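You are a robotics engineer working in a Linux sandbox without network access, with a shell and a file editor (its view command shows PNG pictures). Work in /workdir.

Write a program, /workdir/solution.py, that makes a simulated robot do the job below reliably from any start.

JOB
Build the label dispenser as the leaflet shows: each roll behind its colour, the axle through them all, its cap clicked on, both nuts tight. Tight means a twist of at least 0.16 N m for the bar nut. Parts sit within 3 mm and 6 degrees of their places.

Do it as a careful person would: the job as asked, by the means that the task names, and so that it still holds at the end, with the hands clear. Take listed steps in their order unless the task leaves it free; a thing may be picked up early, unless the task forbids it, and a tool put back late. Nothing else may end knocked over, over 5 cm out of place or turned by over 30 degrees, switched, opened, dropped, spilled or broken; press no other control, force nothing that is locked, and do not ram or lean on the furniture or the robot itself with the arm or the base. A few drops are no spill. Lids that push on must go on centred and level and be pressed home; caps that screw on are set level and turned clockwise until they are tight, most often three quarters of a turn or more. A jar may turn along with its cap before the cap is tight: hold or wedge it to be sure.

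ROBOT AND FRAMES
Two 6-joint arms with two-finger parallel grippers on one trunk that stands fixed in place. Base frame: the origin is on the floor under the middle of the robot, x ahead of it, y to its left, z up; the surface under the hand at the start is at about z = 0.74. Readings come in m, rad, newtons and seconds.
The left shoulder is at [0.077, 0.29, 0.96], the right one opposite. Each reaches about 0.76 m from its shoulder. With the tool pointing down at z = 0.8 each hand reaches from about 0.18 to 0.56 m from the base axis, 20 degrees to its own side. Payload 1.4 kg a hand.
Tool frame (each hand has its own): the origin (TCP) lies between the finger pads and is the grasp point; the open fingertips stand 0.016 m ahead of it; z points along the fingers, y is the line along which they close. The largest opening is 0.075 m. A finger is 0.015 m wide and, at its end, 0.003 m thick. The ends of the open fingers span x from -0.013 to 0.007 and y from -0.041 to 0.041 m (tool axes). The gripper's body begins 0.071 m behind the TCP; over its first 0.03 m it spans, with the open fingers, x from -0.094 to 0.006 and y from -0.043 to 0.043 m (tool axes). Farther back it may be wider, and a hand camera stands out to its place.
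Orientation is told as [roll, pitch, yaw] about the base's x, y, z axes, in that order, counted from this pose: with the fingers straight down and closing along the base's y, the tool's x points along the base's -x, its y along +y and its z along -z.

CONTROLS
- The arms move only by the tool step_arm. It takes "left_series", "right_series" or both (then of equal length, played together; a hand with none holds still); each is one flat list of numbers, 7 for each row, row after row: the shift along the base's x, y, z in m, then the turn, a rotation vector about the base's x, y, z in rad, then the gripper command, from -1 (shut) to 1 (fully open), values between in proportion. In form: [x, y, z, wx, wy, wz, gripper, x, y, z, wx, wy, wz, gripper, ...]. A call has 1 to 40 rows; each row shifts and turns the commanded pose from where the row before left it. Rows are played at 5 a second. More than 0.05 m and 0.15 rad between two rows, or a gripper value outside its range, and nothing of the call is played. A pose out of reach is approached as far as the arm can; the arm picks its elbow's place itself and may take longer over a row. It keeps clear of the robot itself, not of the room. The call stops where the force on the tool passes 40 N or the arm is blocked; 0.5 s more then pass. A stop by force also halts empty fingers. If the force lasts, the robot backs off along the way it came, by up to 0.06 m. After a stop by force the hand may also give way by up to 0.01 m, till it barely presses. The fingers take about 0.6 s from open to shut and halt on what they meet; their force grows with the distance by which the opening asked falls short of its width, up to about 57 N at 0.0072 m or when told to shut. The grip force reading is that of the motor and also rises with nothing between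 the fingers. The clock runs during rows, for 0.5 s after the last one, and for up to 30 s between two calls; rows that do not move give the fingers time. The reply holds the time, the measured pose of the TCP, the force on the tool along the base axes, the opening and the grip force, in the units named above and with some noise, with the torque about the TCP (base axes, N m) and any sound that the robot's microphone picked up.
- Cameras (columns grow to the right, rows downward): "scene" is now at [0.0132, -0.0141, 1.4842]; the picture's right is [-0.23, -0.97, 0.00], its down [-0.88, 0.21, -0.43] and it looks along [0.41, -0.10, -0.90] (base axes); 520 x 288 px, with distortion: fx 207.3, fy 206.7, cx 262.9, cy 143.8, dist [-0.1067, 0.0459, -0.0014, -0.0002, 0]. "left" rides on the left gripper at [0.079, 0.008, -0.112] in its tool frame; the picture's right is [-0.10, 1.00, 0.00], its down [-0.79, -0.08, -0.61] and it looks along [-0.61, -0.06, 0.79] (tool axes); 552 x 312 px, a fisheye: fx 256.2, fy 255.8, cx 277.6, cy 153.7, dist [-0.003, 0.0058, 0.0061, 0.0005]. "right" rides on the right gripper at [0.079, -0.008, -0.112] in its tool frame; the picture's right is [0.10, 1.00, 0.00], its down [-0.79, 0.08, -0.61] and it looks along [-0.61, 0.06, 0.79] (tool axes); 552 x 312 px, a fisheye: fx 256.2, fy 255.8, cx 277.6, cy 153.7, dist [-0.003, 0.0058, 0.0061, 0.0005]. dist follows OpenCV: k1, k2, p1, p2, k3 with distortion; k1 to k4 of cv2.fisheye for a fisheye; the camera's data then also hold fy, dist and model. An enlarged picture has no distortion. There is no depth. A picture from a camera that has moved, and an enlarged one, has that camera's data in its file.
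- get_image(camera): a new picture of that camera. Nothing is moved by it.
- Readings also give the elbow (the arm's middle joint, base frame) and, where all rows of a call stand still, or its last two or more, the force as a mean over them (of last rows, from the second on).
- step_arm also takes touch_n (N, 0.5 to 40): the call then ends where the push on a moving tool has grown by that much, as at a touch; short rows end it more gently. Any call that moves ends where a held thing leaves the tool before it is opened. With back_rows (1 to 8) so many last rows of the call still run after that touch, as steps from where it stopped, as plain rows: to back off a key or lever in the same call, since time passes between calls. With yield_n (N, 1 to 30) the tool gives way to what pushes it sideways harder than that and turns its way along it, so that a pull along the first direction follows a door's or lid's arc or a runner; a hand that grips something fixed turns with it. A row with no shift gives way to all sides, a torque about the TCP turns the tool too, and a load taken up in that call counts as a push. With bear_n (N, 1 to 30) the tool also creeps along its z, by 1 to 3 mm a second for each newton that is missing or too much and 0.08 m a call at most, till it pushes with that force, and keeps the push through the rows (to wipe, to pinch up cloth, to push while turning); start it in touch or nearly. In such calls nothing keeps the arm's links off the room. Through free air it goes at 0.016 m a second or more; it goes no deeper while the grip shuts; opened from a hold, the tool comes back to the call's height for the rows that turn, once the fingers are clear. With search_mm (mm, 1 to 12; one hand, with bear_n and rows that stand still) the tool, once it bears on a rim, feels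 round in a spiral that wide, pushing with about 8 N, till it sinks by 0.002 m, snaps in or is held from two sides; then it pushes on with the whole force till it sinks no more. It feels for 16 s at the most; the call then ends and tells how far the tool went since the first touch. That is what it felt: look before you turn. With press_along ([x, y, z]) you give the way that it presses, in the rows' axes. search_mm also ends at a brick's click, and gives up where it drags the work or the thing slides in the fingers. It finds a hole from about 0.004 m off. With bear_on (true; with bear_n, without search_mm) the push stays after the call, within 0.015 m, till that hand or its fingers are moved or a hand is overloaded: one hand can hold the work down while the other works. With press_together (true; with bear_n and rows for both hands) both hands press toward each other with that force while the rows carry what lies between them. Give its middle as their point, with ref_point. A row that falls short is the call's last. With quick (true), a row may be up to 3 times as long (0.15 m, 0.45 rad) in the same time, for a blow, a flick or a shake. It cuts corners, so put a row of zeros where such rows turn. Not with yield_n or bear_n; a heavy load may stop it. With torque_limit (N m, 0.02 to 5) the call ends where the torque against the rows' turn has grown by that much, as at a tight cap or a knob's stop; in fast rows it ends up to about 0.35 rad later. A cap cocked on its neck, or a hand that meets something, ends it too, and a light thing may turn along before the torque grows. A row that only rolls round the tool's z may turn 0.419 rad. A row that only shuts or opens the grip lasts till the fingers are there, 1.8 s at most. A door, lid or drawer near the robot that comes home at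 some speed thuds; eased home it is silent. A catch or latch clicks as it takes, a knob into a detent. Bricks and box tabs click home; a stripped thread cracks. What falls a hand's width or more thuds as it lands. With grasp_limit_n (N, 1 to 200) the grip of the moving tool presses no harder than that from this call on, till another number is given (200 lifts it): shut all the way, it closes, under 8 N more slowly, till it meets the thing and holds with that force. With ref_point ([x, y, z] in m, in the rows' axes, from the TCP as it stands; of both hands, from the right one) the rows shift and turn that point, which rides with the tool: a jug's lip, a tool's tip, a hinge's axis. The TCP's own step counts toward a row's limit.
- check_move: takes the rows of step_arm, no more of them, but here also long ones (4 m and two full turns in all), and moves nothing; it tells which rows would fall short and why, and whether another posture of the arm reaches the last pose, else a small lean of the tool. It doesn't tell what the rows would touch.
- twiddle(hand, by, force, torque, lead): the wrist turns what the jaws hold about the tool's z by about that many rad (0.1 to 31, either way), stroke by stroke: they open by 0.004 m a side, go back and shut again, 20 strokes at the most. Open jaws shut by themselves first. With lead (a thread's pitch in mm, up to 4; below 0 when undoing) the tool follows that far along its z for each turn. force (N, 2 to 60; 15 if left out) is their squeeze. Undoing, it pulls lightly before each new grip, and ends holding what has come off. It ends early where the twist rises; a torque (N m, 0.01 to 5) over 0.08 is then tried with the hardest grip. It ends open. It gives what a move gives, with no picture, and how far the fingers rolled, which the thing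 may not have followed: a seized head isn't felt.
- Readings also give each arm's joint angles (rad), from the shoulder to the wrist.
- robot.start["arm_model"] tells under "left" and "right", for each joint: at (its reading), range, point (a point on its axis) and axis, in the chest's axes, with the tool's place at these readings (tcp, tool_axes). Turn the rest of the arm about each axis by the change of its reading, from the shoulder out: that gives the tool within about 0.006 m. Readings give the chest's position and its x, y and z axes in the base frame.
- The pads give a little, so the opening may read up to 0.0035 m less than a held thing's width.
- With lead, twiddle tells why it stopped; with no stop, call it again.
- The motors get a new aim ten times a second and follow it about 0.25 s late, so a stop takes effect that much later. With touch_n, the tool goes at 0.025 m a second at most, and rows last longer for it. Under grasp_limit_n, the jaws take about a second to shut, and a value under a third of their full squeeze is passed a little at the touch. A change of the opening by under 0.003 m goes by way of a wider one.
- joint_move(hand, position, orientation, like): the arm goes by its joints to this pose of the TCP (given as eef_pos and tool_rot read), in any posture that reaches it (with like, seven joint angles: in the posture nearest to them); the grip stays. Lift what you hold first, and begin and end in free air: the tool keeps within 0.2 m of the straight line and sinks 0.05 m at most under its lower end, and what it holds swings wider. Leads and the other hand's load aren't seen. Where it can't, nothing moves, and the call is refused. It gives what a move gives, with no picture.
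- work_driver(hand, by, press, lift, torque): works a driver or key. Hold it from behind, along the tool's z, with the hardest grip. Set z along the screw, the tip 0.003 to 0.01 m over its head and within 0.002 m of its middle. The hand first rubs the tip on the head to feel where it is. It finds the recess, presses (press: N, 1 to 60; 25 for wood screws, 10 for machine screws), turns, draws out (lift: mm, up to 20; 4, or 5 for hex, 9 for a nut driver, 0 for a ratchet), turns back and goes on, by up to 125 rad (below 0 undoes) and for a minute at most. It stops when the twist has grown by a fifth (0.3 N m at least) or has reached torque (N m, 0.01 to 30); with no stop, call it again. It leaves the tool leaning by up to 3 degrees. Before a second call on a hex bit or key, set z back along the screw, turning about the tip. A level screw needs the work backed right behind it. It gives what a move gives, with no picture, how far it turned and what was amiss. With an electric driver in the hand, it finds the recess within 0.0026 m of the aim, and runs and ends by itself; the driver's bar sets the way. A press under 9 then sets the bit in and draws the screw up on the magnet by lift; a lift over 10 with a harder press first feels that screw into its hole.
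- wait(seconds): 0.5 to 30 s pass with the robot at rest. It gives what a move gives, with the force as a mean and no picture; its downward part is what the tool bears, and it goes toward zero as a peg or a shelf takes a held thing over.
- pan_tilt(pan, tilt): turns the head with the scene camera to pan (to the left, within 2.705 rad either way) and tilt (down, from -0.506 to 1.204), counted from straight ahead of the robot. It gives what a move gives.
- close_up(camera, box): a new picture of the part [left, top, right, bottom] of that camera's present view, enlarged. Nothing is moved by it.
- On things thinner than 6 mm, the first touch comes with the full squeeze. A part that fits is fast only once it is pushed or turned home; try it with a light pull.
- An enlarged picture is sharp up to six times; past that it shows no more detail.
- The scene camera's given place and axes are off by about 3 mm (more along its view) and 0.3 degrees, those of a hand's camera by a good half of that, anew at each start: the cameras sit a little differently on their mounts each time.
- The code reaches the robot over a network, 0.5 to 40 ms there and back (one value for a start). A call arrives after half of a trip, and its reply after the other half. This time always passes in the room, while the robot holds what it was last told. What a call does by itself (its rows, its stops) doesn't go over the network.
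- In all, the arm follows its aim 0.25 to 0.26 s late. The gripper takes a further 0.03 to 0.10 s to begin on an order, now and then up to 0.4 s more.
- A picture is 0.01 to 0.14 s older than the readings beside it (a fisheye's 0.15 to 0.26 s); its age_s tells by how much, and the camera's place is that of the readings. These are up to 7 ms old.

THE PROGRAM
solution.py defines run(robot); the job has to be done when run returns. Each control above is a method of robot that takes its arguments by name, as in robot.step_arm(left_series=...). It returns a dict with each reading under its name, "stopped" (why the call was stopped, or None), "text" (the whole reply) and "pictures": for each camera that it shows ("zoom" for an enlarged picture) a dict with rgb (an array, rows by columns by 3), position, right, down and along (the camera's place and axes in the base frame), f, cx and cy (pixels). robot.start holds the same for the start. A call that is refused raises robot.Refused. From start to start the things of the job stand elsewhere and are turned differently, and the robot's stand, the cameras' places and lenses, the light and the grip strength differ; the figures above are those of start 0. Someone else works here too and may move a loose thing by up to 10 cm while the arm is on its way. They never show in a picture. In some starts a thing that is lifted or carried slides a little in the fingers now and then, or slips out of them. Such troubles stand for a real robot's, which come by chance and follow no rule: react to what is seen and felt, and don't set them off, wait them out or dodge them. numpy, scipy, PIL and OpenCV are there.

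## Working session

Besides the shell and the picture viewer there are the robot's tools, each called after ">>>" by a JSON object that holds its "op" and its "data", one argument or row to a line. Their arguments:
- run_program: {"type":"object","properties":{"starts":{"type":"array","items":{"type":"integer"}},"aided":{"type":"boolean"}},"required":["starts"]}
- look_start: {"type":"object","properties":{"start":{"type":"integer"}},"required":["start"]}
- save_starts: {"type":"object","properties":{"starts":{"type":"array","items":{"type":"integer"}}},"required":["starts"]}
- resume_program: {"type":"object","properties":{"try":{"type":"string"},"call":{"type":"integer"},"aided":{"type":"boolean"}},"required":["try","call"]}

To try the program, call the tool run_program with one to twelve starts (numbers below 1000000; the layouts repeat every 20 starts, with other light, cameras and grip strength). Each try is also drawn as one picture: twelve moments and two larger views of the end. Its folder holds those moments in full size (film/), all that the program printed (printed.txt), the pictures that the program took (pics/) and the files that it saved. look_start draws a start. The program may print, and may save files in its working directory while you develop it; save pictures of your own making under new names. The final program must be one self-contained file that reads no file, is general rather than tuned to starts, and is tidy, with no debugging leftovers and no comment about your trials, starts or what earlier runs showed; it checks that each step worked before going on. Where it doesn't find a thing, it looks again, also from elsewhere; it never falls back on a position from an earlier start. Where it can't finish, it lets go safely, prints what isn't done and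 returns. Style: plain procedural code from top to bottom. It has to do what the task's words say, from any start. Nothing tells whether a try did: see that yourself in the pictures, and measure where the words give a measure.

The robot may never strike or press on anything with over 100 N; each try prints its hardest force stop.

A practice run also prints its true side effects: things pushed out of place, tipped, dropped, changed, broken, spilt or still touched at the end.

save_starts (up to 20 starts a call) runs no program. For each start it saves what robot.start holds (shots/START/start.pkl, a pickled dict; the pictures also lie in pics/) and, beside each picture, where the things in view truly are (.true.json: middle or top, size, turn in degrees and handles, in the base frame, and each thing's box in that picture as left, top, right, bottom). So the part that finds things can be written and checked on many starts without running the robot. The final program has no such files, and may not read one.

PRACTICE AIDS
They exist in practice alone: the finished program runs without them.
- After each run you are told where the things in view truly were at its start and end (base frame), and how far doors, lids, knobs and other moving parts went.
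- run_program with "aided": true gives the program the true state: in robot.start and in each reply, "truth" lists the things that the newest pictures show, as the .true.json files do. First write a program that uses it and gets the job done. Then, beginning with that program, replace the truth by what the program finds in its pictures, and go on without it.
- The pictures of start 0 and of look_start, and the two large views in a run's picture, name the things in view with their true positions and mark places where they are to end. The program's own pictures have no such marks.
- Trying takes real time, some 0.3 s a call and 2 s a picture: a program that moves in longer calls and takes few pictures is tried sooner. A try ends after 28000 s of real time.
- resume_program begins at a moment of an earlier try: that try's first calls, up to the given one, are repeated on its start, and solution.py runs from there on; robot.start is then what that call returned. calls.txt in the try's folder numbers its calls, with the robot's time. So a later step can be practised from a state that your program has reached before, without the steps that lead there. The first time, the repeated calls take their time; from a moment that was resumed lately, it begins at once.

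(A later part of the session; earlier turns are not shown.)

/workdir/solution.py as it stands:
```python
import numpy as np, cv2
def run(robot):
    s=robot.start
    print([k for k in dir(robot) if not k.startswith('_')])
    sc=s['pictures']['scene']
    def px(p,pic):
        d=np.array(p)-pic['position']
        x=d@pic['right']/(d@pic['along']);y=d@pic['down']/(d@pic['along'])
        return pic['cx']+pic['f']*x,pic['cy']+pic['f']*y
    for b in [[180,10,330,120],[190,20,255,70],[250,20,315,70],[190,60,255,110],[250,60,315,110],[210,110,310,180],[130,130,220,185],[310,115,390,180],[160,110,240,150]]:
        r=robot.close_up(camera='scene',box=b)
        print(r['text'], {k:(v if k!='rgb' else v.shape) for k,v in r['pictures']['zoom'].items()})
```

```bash
cd /workdir; ls -R runs/003_start3; cat runs/003_start3/printed.txt | head -8; cat runs/003_start3/calls.txt; python3 -c "
import cv2,numpy as np,glob
fs=sorted(glob.glob('runs/003_start3/pics/*zoom*.png'))
ims=[cv2.resize(cv2.imread(f),None,fx=1.6,fy=1.6,interpolation=cv2.INTER_CUBIC) for f in fs]
cv2.imwrite('tmp/m.png',np.vstack([np.hstack(ims[1:3]),np.hstack(ims[3:5])]))
cv2.imwrite('tmp/m2.png',np.vstack([np.hstack(ims[5:7]),np.hstack(ims[7:9])]))
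"
```

```text
runs/003_start3:
calls.txt
film
film.png
pics
printed.txt
solution.py

runs/003_start3/film:
00_0s.png
01_0s.png
02_0s.png
03_0s.png
04_0s.png
05_0s.png
06_0s.png
07_0s.png
08_0s.png
09_0s.png
10_0s.png
11_0s.png

runs/003_start3/pics:
000_left.json
000_left.png
000_right.json
000_right.png
000_scene.json
000_scene.png
001_zoom.json
001_zoom.png
002_zoom.json
002_zoom.png
003_zoom.json
003_zoom.png
004_zoom.json
004_zoom.png
005_zoom.json
005_zoom.png
006_zoom.json
006_zoom.png
007_zoom.json
007_zoom.png
008_zoom.json
008_zoom.png
009_zoom.json
009_zoom.png
['Refused', 'start']
2.49 times; it has an f, cx and cy of its own {'position': array([ 1.6100e-02, -6.0000e-04,  1.4852e+00]), 'right': array([-0.0099, -1.    ,  0.    ]), 'down': array([-0.8975,  0.0089, -0.4409]), 'along': array([ 0.4409, -0.0044, -0.8975]), 'f': 555.9, 'cx': 280.7, 'cy': 348.1, 'age_s': 0.028, 'rgb': (289, 520, 3)}
5.35 times; it has an f, cx and cy of its own {'position': array([ 1.6100e-02, -6.0000e-04,  1.4852e+00]), 'right': array([-0.0099, -1.    ,  0.    ]), 'down': array([-0.8975,  0.0089, -0.4409]), 'along': array([ 0.4409, -0.0044, -0.8975]), 'f': 1196.0, 'cx': 483.8, 'cy': 689.1, 'age_s': 0.038, 'rgb': (289, 520, 3)}
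5.40 times; it has an f, cx and cy of its own {'position': array([ 1.6100e-02, -6.0000e-04,  1.4852e+00]), 'right': array([-0.0099, -1.    ,  0.    ]), 'down': array([-0.8975,  0.0089, -0.4409]), 'along': array([ 0.4409, -0.0044, -0.8975]), 'f': 1205.7, 'cx': 150.2, 'cy': 692.3, 'age_s': 0.048, 'rgb': (289, 520, 3)}
5.55 times; it has an f, cx and cy of its own {'position': array([ 1.6100e-02, -6.0000e-04,  1.4852e+00]), 'right': array([-0.0099, -1.    ,  0.    ]), 'down': array([-0.8975,  0.0089, -0.4409]), 'along': array([ 0.4409, -0.0044, -0.8975]), 'f': 1240.0, 'cx': 489.2, 'cy': 477.2, 'age_s': 0.034, 'rgb': (289, 520, 3)}
5.60 times; it has an f, cx and cy of its own {'position': array([ 1.6100e-02, -6.0000e-04,  1.4852e+00]), 'right': array([-0.0099, -1.    ,  0.    ]), 'down': array([-0.8975,  0.0089, -0.4409]), 'along': array([ 0.4409, -0.0044, -0.8975]), 'f': 1250.5, 'cx': 147.9, 'cy': 478.8, 'age_s': 0.044, 'rgb': (289, 520, 3)}
4.08 times; it has an f, cx and cy of its own {'position': array([ 1.6100e-02, -6.0000e-04,  1.4852e+00]), 'right': array([-0.0099, -1.    ,  0.    ]), 'down': array([-0.8975,  0.0089, -0.4409]), 'along': array([ 0.4409, -0.0044, -0.8975]), 'f': 912.1, 'cx': 271.8, 'cy': 139.2, 'age_s': 0.031, 'rgb': (289, 520, 3)}
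5.05 times; it has an f, cx and cy of its own {'position': array([ 1.6100e-02, -6.0000e-04,  1.4852e+00]), 'right': array([-0.0099, -1.    ,  0.    ]), 'down': array([-0.8975,  0.0089, -0.4409]), 'along': array([ 0.4409, -0.0044, -0.8975]), 'f': 1128.7, 'cx': 717.2, 'cy': 71.6, 'age_s': 0.041, 'rgb': (289, 520, 3)}
1 0.0 s close_up
2 0.0 s close_up
3 0.0 s close_up
4 0.1 s close_up
5 0.1 s close_up
6 0.1 s close_up
7 0.1 s close_up
8 0.1 s close_up
9 0.1 s close_up
```

View /workdir/tmp/m.png

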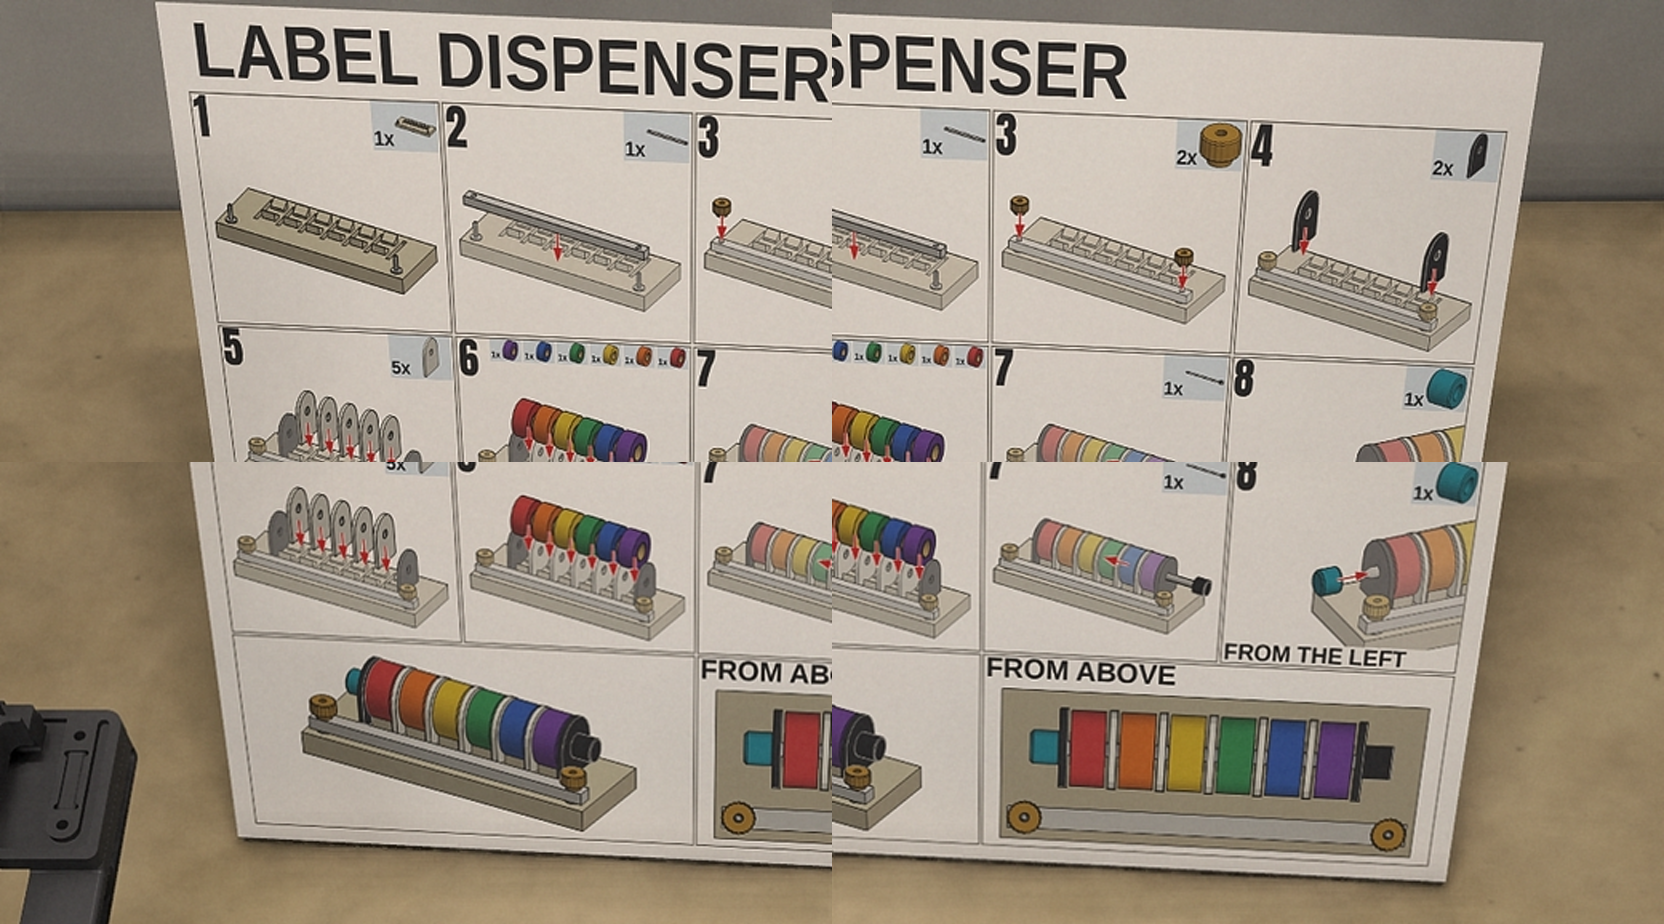

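View /workdir/tmp/m2.png

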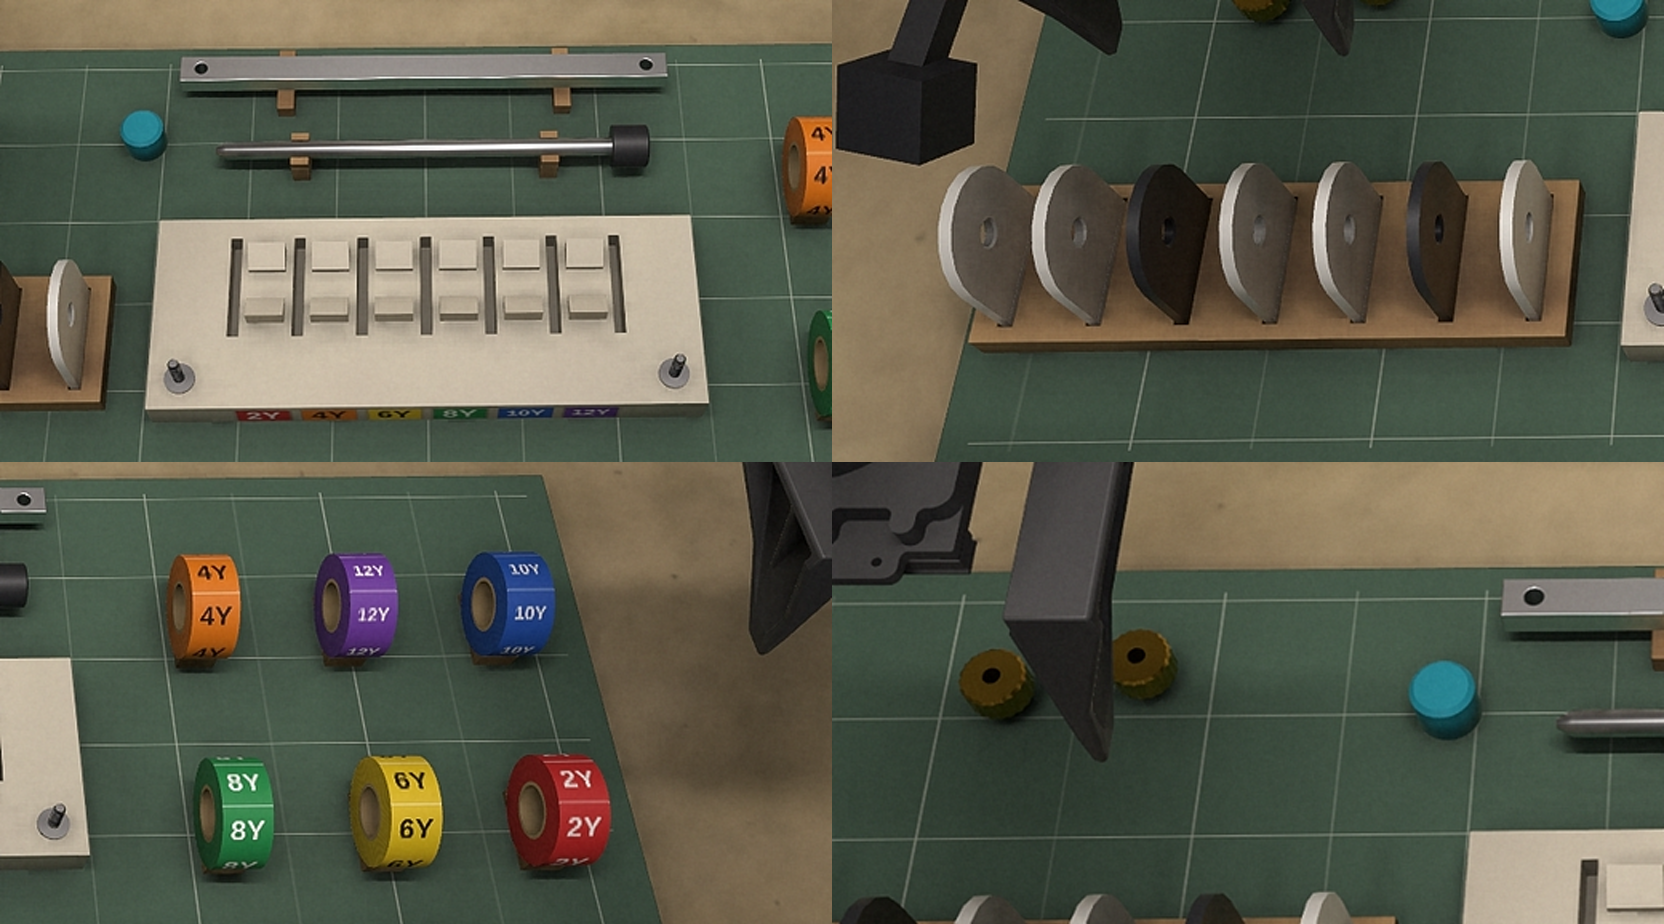

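View /workdir/runs/003_start3/film.png

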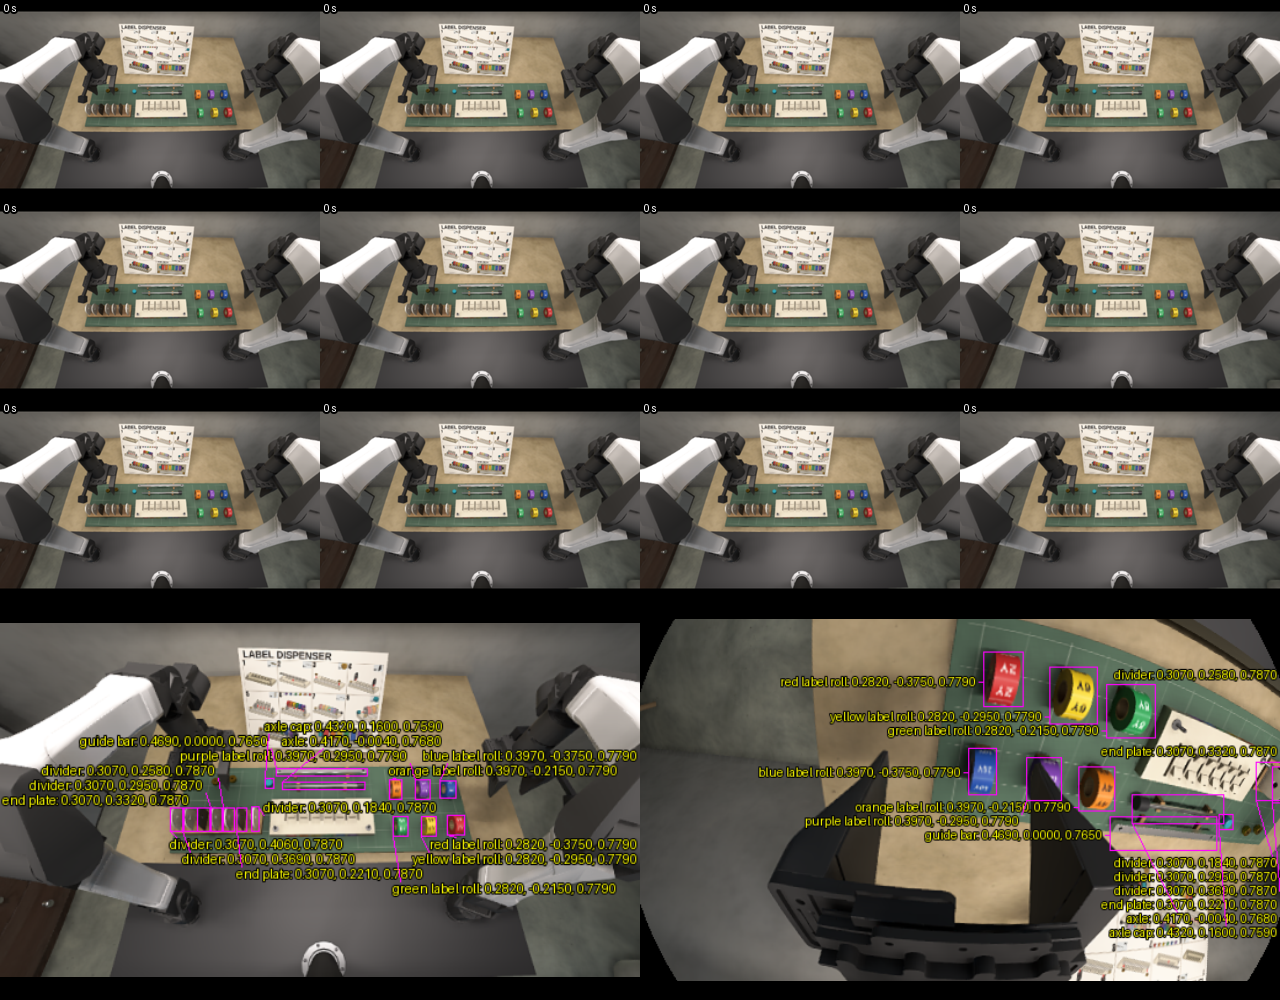

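```bash
cd /workdir; cat > explib.py <<'EOF'
import numpy as np, cv2, pickle, time, os
from scipy.spatial.transform import Rotation as Rot
np.set_printoptions(precision=4,suppress=True,linewidth=200)
R0=np.diag([-1.,1,-1])
class X:
    def __init__(s,robot):
        s.r=robot; s.last=dict(robot.start); s.g={'left':1,'right':1}; s.log=[]
    def upd(s,r):
        s.last.update(r); return r
    def pose(s,h):
        return np.array(s.last[h+'_eef_pos']), Rot.from_euler('xyz',s.last[h+'_tool_rot']).as_matrix()@R0
    def rows(s,h,d,w=(0,0,0),g=None,n=None,pad=0,v=0.03,**kw):
        if g is not None: s.g[h]=g
        d=np.array(d,float);w=np.array(w,float)
        n=n or max(1,int(np.ceil(max(np.linalg.norm(d)/v,np.linalg.norm(w)/0.12))))
        rows=[list(d/n)+list(w/n)+[s.g[h]]]*n+[[0]*6+[s.g[h]]]*pad
        return s.upd(s.r.step_arm(**{h+'_series':[float(x) for r in rows for x in r]},**kw))
    def to(s,h,p,rpy=(0,0,0),**kw):
        p0,Ra=s.pose(h); R=Rot.from_euler('xyz',rpy).as_matrix()@R0
        return s.rows(h,np.array(p)-p0,Rot.from_matrix(R@Ra.T).as_rotvec(),**kw)
    def show(s,h,tag=''):
        l=s.last
        print(tag,l['t'],l[h+'_eef_pos'],l[h+'_tool_rot'],l[h+'_wrist_force'],l[h+'_moment'],l[h+'_finger_gap'],l.get('stopped'))
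    def pic(s,cam,tag,box=None):
        r=s.r.get_image(camera=cam) if box is None else s.r.close_up(camera=cam,box=box)
        p=r['pictures'][cam if box is None else 'zoom']
        s.log.append((tag,cam,p,{k:v for k,v in s.last.items() if k not in('pictures','arm_model')}))
        return p
    def save(s):
        pickle.dump(s.log,open('log.pkl','wb'))
EOF
cat explib.py > solution.py; cat >> solution.py <<'EOF'
def run(robot):
    x=X(robot)
    print(os.getcwd())
    t0=time.time()
    r=x.rows('left',[0,0,0]); print(r['text'], r.keys(), r['pictures'].keys(), time.time()-t0)
    x.show('left','zero')
    for i in range(2):
        x.rows('left',[0,0,0]); x.show('left','zero')
    for i in range(6):
        x.rows('left',[0.001,0,0]); x.show('left','+x1')
    for i in range(6):
        x.rows('left',[-0.001,0,0]); x.show('left','-x1')
    for i in range(6):
        x.rows('left',[0,0.001,0]); x.show('left','+y1')
    for i in range(6):
        x.rows('left',[0,-0.001,0]); x.show('left','-y1')
    for i in range(6):
        x.rows('left',[0,0,0.001]); x.show('left','+z1')
    for i in range(6):
        x.rows('left',[0,0,-0.001]); x.show('left','-z1')
    print(time.time()-t0)
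    x.to('left',[0.28,0.45,0.97]); x.show('left','park')
    x.pic('scene','s')
    print(time.time()-t0)
    for b in [[215,120,305,170],[215,140,265,175],[260,140,310,175],[130,130,220,185],[310,115,390,180],[160,110,240,150],[215,110,305,145]]:
        x.pic('scene','sz',b)
    print(time.time()-t0)
    for p,rpy in [([0.31,0.0,0.88],[0,0,0]),([0.31,0.0,0.83],[0,0,0]),([0.31,0.08,0.83],[0,0,0]),([0.31,-0.08,0.83],[0,0,0]),([0.25,0,0.83],[0,0,0]),([0.31,0.0,0.86],[0,0,-1.57]),([0.44,0.0,0.84],[0,0,-1.57]),([0.44,0.0,0.84],[0,0,0]),([0.43,0.22,0.84],[0,0,0]),([0.31,0.28,0.88],[0,0,0])]:
        x.to('left',p,rpy,pad=2); x.show('left',str(p)+str(rpy))
        x.pic('left','l')
        x.pic('left','lz',[138,0,414,156])
        x.pic('left','lz',[138,80,414,236])
    x.rows('left',[0,0,0],g=-1,n=4)
    x.pic('left','lz',[138,80,414,236])
    print(time.time()-t0)
    x.save()
EOF
```

```text
(no output)
```

>>> {"op": "run_program", "data": {
  "starts": [3],
  "aided": true
}}

```text
start 3: the program ran to its end; ended at 55 s after 90 calls; force stops 0; side effects: none; picture: runs/004_start3/film.png
truly, at the start (base frame, m): end plate middle [0.307, 0.332, 0.787], turned -90.0 degrees; divider middle [0.307, 0.406, 0.787], turned -90.0 degrees; divider middle [0.307, 0.184, 0.787], turned -90.0 degrees; divider middle [0.307, 0.295, 0.787], turned -90.0 degrees; divider middle [0.307, 0.369, 0.787], turned -90.0 degrees; divider middle [0.307, 0.258, 0.787], turned -90.0 degrees; end plate middle [0.307, 0.221, 0.787], turned -90.0 degrees; red label roll middle [0.282, -0.375, 0.779], turned -51.0 degrees; orange label roll middle [0.397, -0.215, 0.779], turned -51.0 degrees; yellow label roll middle [0.282, -0.295, 0.779], turned -51.0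 degrees; green label roll middle [0.282, -0.215, 0.779], turned -51.0 degrees; blue label roll middle [0.397, -0.375, 0.779], turned -51.0 degrees; purple label roll middle [0.397, -0.295, 0.779], turned -51.0 degrees; axle middle [0.417, -0.004, 0.768], turned -19.0 degrees; guide bar middle [0.469, 0.0, 0.765], turned -90.0 degrees; axle cap middle [0.432, 0.16, 0.759], turned 33.0 degrees
truly, at the end (base frame, m): end plate middle [0.307, 0.332, 0.787], turned -90.0 degrees; divider middle [0.307, 0.406, 0.787], turned -90.0 degrees; divider middle [0.307, 0.184, 0.787], turned -90.0 degrees; divider middle [0.307, 0.295, 0.787], turned -90.0 degrees; divider middle [0.307, 0.369, 0.787], turned -90.0 degrees; divider middle [0.307, 0.258, 0.787], turned -90.0 degrees; end plate middle [0.307, 0.221, 0.787], turned -90.0 degrees; red label roll middle [0.282, -0.375, 0.779], turned -51.0 degrees; orange label roll middle [0.397, -0.215, 0.779], turned -51.0 degrees; yellow label roll middle [0.282, -0.295, 0.779], turned -51.0 degrees; green label roll middle [0.282, -0.215, 0.779], turned -51.0 degrees; blue label roll middle [0.397, -0.375, 0.779], turned -51.0 degrees; purple label roll middle [0.397, -0.295, 0.779], turned -51.0 degrees; axle middle [0.417, -0.004, 0.768], turned -19.0 degrees; guide bar middle [0.469, 0.0, 0.765], turned -90.0 degrees; axle cap middle [0.432, 0.16, 0.759], turned 33.0 degrees
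[-1.5, 1.0, -1.7] [0.03, -0.04, -0.05] 0.0749 None
+z1 22.2 [0.3087, 0.2464, 0.9756] [-0.005, -0.002, -0.007] [-2.5, 0.8, -1.4] [-0.02, 0.0, 0.0] 0.0749 None
+z1 22.9 [0.3082, 0.2459, 0.976] [-0.005, -0.002, -0.007] [-2.1, 1.3, -1.9] [-0.03, -0.04, -0.04] 0.0749 None
+z1 23.6 [0.3092, 0.2461, 0.9767] [-0.005, -0.003, -0.007] [-2.7, 0.6, -1.9] [-0.02, 0.0, -0.05] 0.0749 None
-z1 24.3 [0.3088, 0.2458, 0.9769] [-0.005, 0.0, -0.007] [-0.1, 0.7, -0.5] [0.04, 0.0, -0.01] 0.0749 None
-z1 25.0 [0.3087, 0.2461, 0.9768] [-0.005, 0.0, -0.007] [0.0, -0.1, 1.2] [0.03, 0.01, -0.05] 0.0749 None
-z1 25.7 [0.3079, 0.2463, 0.9756] [-0.005, 0.002, -0.005] [-0.4, 0.3, 2.0] [0.0, 0.04, 0.01] 0.0749 None
-z1 26.4 [0.3074, 0.2467, 0.974] [-0.005, 0.003, -0.005] [1.9, -0.5, 1.0] [-0.01, 0.04, 0.02] 0.0749 None
-z1 27.2 [0.3067, 0.2463, 0.9722] [-0.003, 0.005, -0.007] [1.3, -0.5, -0.1] [0.01, 0.03, 0.0] 0.0749 None
-z1 27.9 [0.3074, 0.2468, 0.9716] [-0.005, 0.003, -0.005] [1.8, -0.4, 1.5] [0.03, 0.05, -0.05] 0.0749 None
11.911502599716187
park 29.8 [0.2797, 0.4505, 0.971] [0.007, -0.002, 0.007] [-2.2, -1.4, -0.5] [0.04, 0.03, 0.06] 0.0749 None
13.264736890792847
15.146334171295166
[0.31, 0.0, 0.88][0, 0, 0] 34.0 [0.3107, -0.0009, 0.8786] [-0.014, 0.003, -0.011] [-3.6, 3.5, -0.1] [-0.04, 0.02, -0.01] 0.0749 None
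[0.31, 0.0, 0.83][0, 0, 0] 35.4 [0.3106, 0.0002, 0.8325] [0.0, 0.0, -0.005] [0.1, 0.5, 2.1] [0.02, 0.05, -0.01] 0.0749 None
[0.31, 0.08, 0.83][0, 0, 0] 36.9 [0.3089, 0.0792, 0.8264] [0.007, 0.002, 0.015] [3.5, -3.1, -0.1] [-0.03, 0.02, 0.01] 0.0749 None
[0.31, -0.08, 0.83][0, 0, 0] 39.1 [0.3108, -0.0806, 0.8319] [-0.007, -0.007, -0.007] [-3.5, 5.0, -0.2] [-0.05, -0.02, -0.04] 0.0749 None
[0.25, 0, 0.83][0, 0, 0] 41.0 [0.2497, 0.0011, 0.8282] [0.004, 0.002, -0.002] [0.0, -1.5, 0.4] [0.0, 0.0, 0.04] 0.0749 None
[0.31, 0.0, 0.86][0, 0, -1.57] 44.8 [0.3106, -0.0003, 0.8596] [-0.002, 0.003, -1.559] [1.7, 1.0, -1.4] [-0.05, -0.02, 0.01] 0.0749 None
[0.44, 0.0, 0.84][0, 0, -1.57] 46.8 [0.4413, 0.0008, 0.8445] [0.008, -0.001, -1.572] [0.9, -0.6, 2.0] [-0.01, -0.05, 0.02] 0.0749 None
[0.44, 0.0, 0.84][0, 0, 0] 48.3 [0.4394, -0.0005, 0.8417] [0.005, -0.012, -1.08] [-2.2, 2.2, 1.0] [-0.05, -0.01, -0.03] 0.0749 None
[0.43, 0.22, 0.84][0, 0, 0] 51.3 [0.4275, 0.2223, 0.8386] [-0.002, 0.009, 0.003] [3.8, -0.8, -1.5] [0.03, 0.01, -0.05] 0.0749 None
[0.31, 0.28, 0.88][0, 0, 0] 53.2 [0.3134, 0.2788, 0.8806] [0.0, -0.005, 0.007] [2.5, -0.9, 0.0] [0.0, 0.0, 0.04] 0.0749 None
42.75963068008423
```

```bash
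cd /workdir; d=$(ls -d runs/* | tail -1); ls $d; cat $d/printed.txt
```

```text
calls.txt
film
film.png
log.pkl
pics
printed.txt
solution.py
/workdir/runs/004_start3
t: 0.8
left_eef_pos: [0.3082, 0.2465, 0.9718]
left_tool_rot: [-0.005, 0.002, -0.003]
left_wrist_force: [0.0, -0.3, 0.5]
left_mean force: [0.09, -0.01, -0.38]
left_moment: [-0.01, 0.02, -0.01]
left_finger_gap: 0.0749
left_grip_force: 0.1
left_joint angles: [0.18, 0.096, 0.0, 1.758, 1.288, 1.566, 0.176]
left_elbow: [0.1041, 0.292, 1.223]
right_eef_pos: [0.2894, -0.4165, 0.9684]
right_tool_rot: [-0.009, 0.004, -0.005]
right_wrist_force: [-0.5, -0.7, 1.1]
right_mean force: [0.01, -0.35, 0.06]
right_moment: [0.02, 0.05, -0.04]
right_finger_gap: 0.0749
right_grip_force: 0.1
right_joint angles: [-0.398, 0.098, 0.0, 1.77, 1.274, 1.58, -0.393]
right_elbow: [0.102, -0.318, 1.2229]
left joints allow a turn about the tool's z of: [2.269, -1.92]
chest position: [-0.0001, 0.0001, 0.9601]
chest axes: [[1.0, 0.0, 0.0], [0.0, 1.0, 0.0], [0.0, 0.0, 1.0]]
head pan, tilt: [-0.01, 1.114] dict_keys(['stopped', 'text', 't', 'left_eef_pos', 'left_tool_rot', 'left_wrist_force', 'left_mean force', 'left_moment', 'left_finger_gap', 'left_grip_force', 'left_joint angles', 'left_elbow', 'right_eef_pos', 'right_tool_rot', 'right_wrist_force', 'right_mean force', 'right_moment', 'right_finger_gap', 'right_grip_force', 'right_joint angles', 'right_elbow', "left joints allow a turn about the tool's z of", 'chest position', 'chest axes', 'head pan, tilt', 'truth', 'pictures']) dict_keys([]) 0.30755615234375
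zero 0.8 [0.3082, 0.2465, 0.9718] [-0.005, 0.002, -0.003] [0.0, -0.3, 0.5] [-0.01, 0.02, -0.01] 0.0749 None
zero 1.5 [0.3082, 0.2465, 0.9718] [-0.005, 0.002, -0.003] [-0.1, -1.1, 0.3] [0.03, 0.03, -0.01] 0.0749 None
zero 2.2 [0.3082, 0.2465, 0.9718] [-0.005, 0.002, -0.003] [-0.8, -0.3, -0.5] [-0.03, -0.01, -0.01] 0.0749 None
+x1 2.9 [0.3088, 0.2465, 0.9717] [-0.005, 0.0, -0.002] [-3.6, 1.3, -1.6] [-0.03, 0.02, 0.03] 0.0749 None
+x1 3.6 [0.3096, 0.2464, 0.972] [-0.005, 0.0, -0.002] [-3.6, 0.7, -1.1] [0.01, 0.02, 0.02] 0.0749 None
+x1 4.3 [0.3106, 0.2465, 0.9716] [-0.005, 0.002, -0.002] [-5.0, 0.1, -1.9] [0.03, 0.02, 0.02] 0.0749 None
+x1 5.0 [0.3111, 0.2464, 0.9715] [-0.005, 0.002, -0.002] [-2.0, 1.4, -1.4] [-0.01, -0.01, -0.01] 0.0749 None
+x1 5.8 [0.3126, 0.2464, 0.9715] [-0.005, 0.002, 0.0] [-3.9, -0.2, -2.3] [0.0, -0.02, 0.0] 0.0749 None
+x1 6.5 [0.3136, 0.2462, 0.9724] [-0.005, -0.002, 0.0] [-3.2, 0.6, -2.2] [0.04, 0.0, 0.04] 0.0749 None
-x1 7.2 [0.3137, 0.2467, 0.9725] [-0.005, -0.002, 0.0] [2.2, -0.6, 1.2] [0.0, -0.04, 0.05] 0.0749 None
-x1 7.9 [0.3122, 0.2465, 0.9714] [-0.005, 0.003, -0.002] [3.1, -1.3, 0.6] [0.0, 0.02, 0.01] 0.0749 None
-x1 8.6 [0.311, 0.2465, 0.9709] [-0.005, 0.005, -0.002] [3.1, -0.9, 1.1] [-0.03, 0.04, 0.03] 0.0749 None
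-x1 9.3 [0.3109, 0.2465, 0.9712] [-0.005, 0.003, -0.002] [1.4, -0.2, -0.6] [0.01, 0.0, 0.02] 0.0749 None
-x1 10.0 [0.3097, 0.2465, 0.9712] [-0.005, 0.003, -0.003] [3.6, -1.1, 1.4] [0.02, 0.03, 0.0] 0.0749 None
-x1 10.8 [0.3083, 0.2464, 0.9709] [-0.005, 0.005, -0.003] [3.6, -1.2, 1.5] [-0.01, -0.01, 0.04] 0.0749 None
+y1 11.5 [0.3079, 0.2476, 0.9707] [-0.003, 0.005, 0.0] [3.0, -1.9, 1.2] [-0.04, 0.05, 0.0] 0.0749 None
+y1 12.2 [0.3078, 0.2476, 0.9707] [-0.003, 0.005, 0.0] [2.0, -0.1, 1.2] [0.01, 0.04, 0.04] 0.0749 None
+y1 12.9 [0.3084, 0.2488, 0.9713] [-0.005, 0.003, 0.0] [3.3, -2.2, 1.2] [-0.01, 0.06, 0.09] 0.0749 None
+y1 13.6 [0.308, 0.2493, 0.9715] [-0.005, 0.003, 0.002] [1.6, -1.8, 0.3] [0.05, 0.01, 0.03] 0.0749 None
+y1 14.3 [0.308, 0.251, 0.9712] [-0.005, 0.003, 0.002] [3.3, -0.5, 0.9] [0.0, 0.06, 0.07] 0.0749 None
+y1 15.0 [0.3079, 0.2525, 0.971] [-0.004, 0.003, 0.002] [3.5, -1.2, -0.1] [-0.04, 0.02, 0.02] 0.0749 None
-y1 15.7 [0.308, 0.2518, 0.9708] [-0.003, 0.004, -0.002] [-1.4, 0.4, -0.5] [-0.01, 0.05, 0.0] 0.0749 None
-y1 16.5 [0.3076, 0.2507, 0.971] [-0.005, 0.003, -0.005] [3.3, 0.4, 0.0] [0.01, 0.01, -0.05] 0.0749 None
-y1 17.2 [0.3076, 0.2502, 0.971] [-0.005, 0.004, -0.007] [-1.7, 1.0, -1.5] [0.0, 0.02, -0.05] 0.0749 None
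-y1 17.9 [0.3075, 0.249, 0.9712] [-0.005, 0.004, -0.008] [-2.3, 0.9, -1.7] [0.03, 0.02, -0.06] 0.0749 None
-y1 18.6 [0.3074, 0.2482, 0.9709] [-0.005, 0.004, -0.008] [-3.0, 2.2, -0.9] [-0.01, 0.05, -0.04] 0.0749 None
-y1 19.3 [0.3074, 0.247, 0.9711] [-0.005, 0.004, -0.008] [-2.3, 1.5, -1.3] [0.02, 0.01, 0.03] 0.0749 None
+z1 20.0 [0.3082, 0.2474, 0.9719] [-0.005, 0.0, -0.007] [-1.7, -0.2, -0.5] [-0.02, -0.06, -0.01] 0.0749 None
+z1 20.7 [0.3088, 0.247, 0.9734] [-0.005, -0.002, -0.007] [-2.7, 0.6, -1.6] [-0.01, -0.08, 0.0] 0.0749 None
+z1 21.4 [0.3085, 0.2463, 0.9738] [-0.005, 0.0, -0.007] [-1.5, 1.0, -1.7] [0.03, -0.04, -0.05] 0.0749 None
+z1 22.2 [0.3087, 0.2464, 0.9756] [-0.005, -0.002, -0.007] [-2.5, 0.8, -1.4] [-0.02, 0.0, 0.0] 0.0749 None
+z1 22.9 [0.3082, 0.2459, 0.976] [-0.005, -0.002, -0.007] [-2.1, 1.3, -1.9] [-0.03, -0.04, -0.04] 0.0749 None
+z1 23.6 [0.3092, 0.2461, 0.9767] [-0.005, -0.003, -0.007] [-2.7, 0.6, -1.9] [-0.02, 0.0, -0.05] 0.0749 None
-z1 24.3 [0.3088, 0.2458, 0.9769] [-0.005, 0.0, -0.007] [-0.1, 0.7, -0.5] [0.04, 0.0, -0.01] 0.0749 None
-z1 25.0 [0.3087, 0.2461, 0.9768] [-0.005, 0.0, -0.007] [0.0, -0.1, 1.2] [0.03, 0.01, -0.05] 0.0749 None
-z1 25.7 [0.3079, 0.2463, 0.9756] [-0.005, 0.002, -0.005] [-0.4, 0.3, 2.0] [0.0, 0.04, 0.01] 0.0749 None
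-z1 26.4 [0.3074, 0.2467, 0.974] [-0.005, 0.003, -0.005] [1.9, -0.5, 1.0] [-0.01, 0.04, 0.02] 0.0749 None
-z1 27.2 [0.3067, 0.2463, 0.9722] [-0.003, 0.005, -0.007] [1.3, -0.5, -0.1] [0.01, 0.03, 0.0] 0.0749 None
-z1 27.9 [0.3074, 0.2468, 0.9716] [-0.005, 0.003, -0.005] [1.8, -0.4, 1.5] [0.03, 0.05, -0.05] 0.0749 None
11.911502599716187
park 29.8 [0.2797, 0.4505, 0.971] [0.007, -0.002, 0.007] [-2.2, -1.4, -0.5] [0.04, 0.03, 0.06] 0.0749 None
13.264736890792847
15.146334171295166
[0.31, 0.0, 0.88][0, 0, 0] 34.0 [0.3107, -0.0009, 0.8786] [-0.014, 0.003, -0.011] [-3.6, 3.5, -0.1] [-0.04, 0.02, -0.01] 0.0749 None
[0.31, 0.0, 0.83][0, 0, 0] 35.4 [0.3106, 0.0002, 0.8325] [0.0, 0.0, -0.005] [0.1, 0.5, 2.1] [0.02, 0.05, -0.01] 0.0749 None
[0.31, 0.08, 0.83][0, 0, 0] 36.9 [0.3089, 0.0792, 0.8264] [0.007, 0.002, 0.015] [3.5, -3.1, -0.1] [-0.03, 0.02, 0.01] 0.0749 None
[0.31, -0.08, 0.83][0, 0, 0] 39.1 [0.3108, -0.0806, 0.8319] [-0.007, -0.007, -0.007] [-3.5, 5.0, -0.2] [-0.05, -0.02, -0.04] 0.0749 None
[0.25, 0, 0.83][0, 0, 0] 41.0 [0.2497, 0.0011, 0.8282] [0.004, 0.002, -0.002] [0.0, -1.5, 0.4] [0.0, 0.0, 0.04] 0.0749 None
[0.31, 0.0, 0.86][0, 0, -1.57] 44.8 [0.3106, -0.0003, 0.8596] [-0.002, 0.003, -1.559] [1.7, 1.0, -1.4] [-0.05, -0.02, 0.01] 0.0749 None
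[0.44, 0.0, 0.84][0, 0, -1.57] 46.8 [0.4413, 0.0008, 0.8445] [0.008, -0.001, -1.572] [0.9, -0.6, 2.0] [-0.01, -0.05, 0.02] 0.0749 None
[0.44, 0.0, 0.84][0, 0, 0] 48.3 [0.4394, -0.0005, 0.8417] [0.005, -0.012, -1.08] [-2.2, 2.2, 1.0] [-0.05, -0.01, -0.03] 0.0749 None
[0.43, 0.22, 0.84][0, 0, 0] 51.3 [0.4275, 0.2223, 0.8386] [-0.002, 0.009, 0.003] [3.8, -0.8, -1.5] [0.03, 0.01, -0.05] 0.0749 None
[0.31, 0.28, 0.88][0, 0, 0] 53.2 [0.3134, 0.2788, 0.8806] [0.0, -0.005, 0.007] [2.5, -0.9, 0.0] [0.0, 0.0, 0.04] 0.0749 None
42.75963068008423
```

```bash
cd /workdir; cat > mont.py <<'EOF'
import sys,cv2,numpy as np,glob
def mont(ims,cols,out,scale=1.0,labels=None):
    ims=[cv2.resize(i,None,fx=scale,fy=scale,interpolation=cv2.INTER_CUBIC if scale>1 else cv2.INTER_AREA) if scale!=1 else i.copy() for i in ims]
    h=max(i.shape[0] for i in ims);w=max(i.shape[1] for i in ims)
    rows=(len(ims)+cols-1)//cols
    M=np.zeros((rows*h,cols*w,3),np.uint8)
    for k,i in enumerate(ims):
        if labels: cv2.putText(i,str(labels[k]),(3,14),0,0.5,(0,255,255),1,cv2.LINE_AA)
        M[k//cols*h:k//cols*h+i.shape[0],k%cols*w:k%cols*w+i.shape[1]]=i
    cv2.imwrite(out,M)
if __name__=='__main__':
    # mont.py run cols scale idx...
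    run=glob.glob(f'/workdir/runs/{sys.argv[1]}_*')[0]
    fs=sorted(glob.glob(run+'/pics/*.png'),key=lambda f:(int(f.split('/')[-1].split('_')[0]),f))
    sel=[]
    for a in sys.argv[4:]:
        if ':' in a:
            p=[int(x) if x else None for x in a.split(':')]; sel+=fs[slice(*p)]
        else: sel.append(fs[int(a)])
    mont([cv2.imread(f) for f in sel],int(sys.argv[2]),'/workdir/tmp/m.png',float(sys.argv[3]),[f"{fs.index(f)} {f.split('/')[-1]}" for f in sel])
    print(len(fs))
EOF
python3 mont.py 004 3 1 11:26
```

```text
42
```

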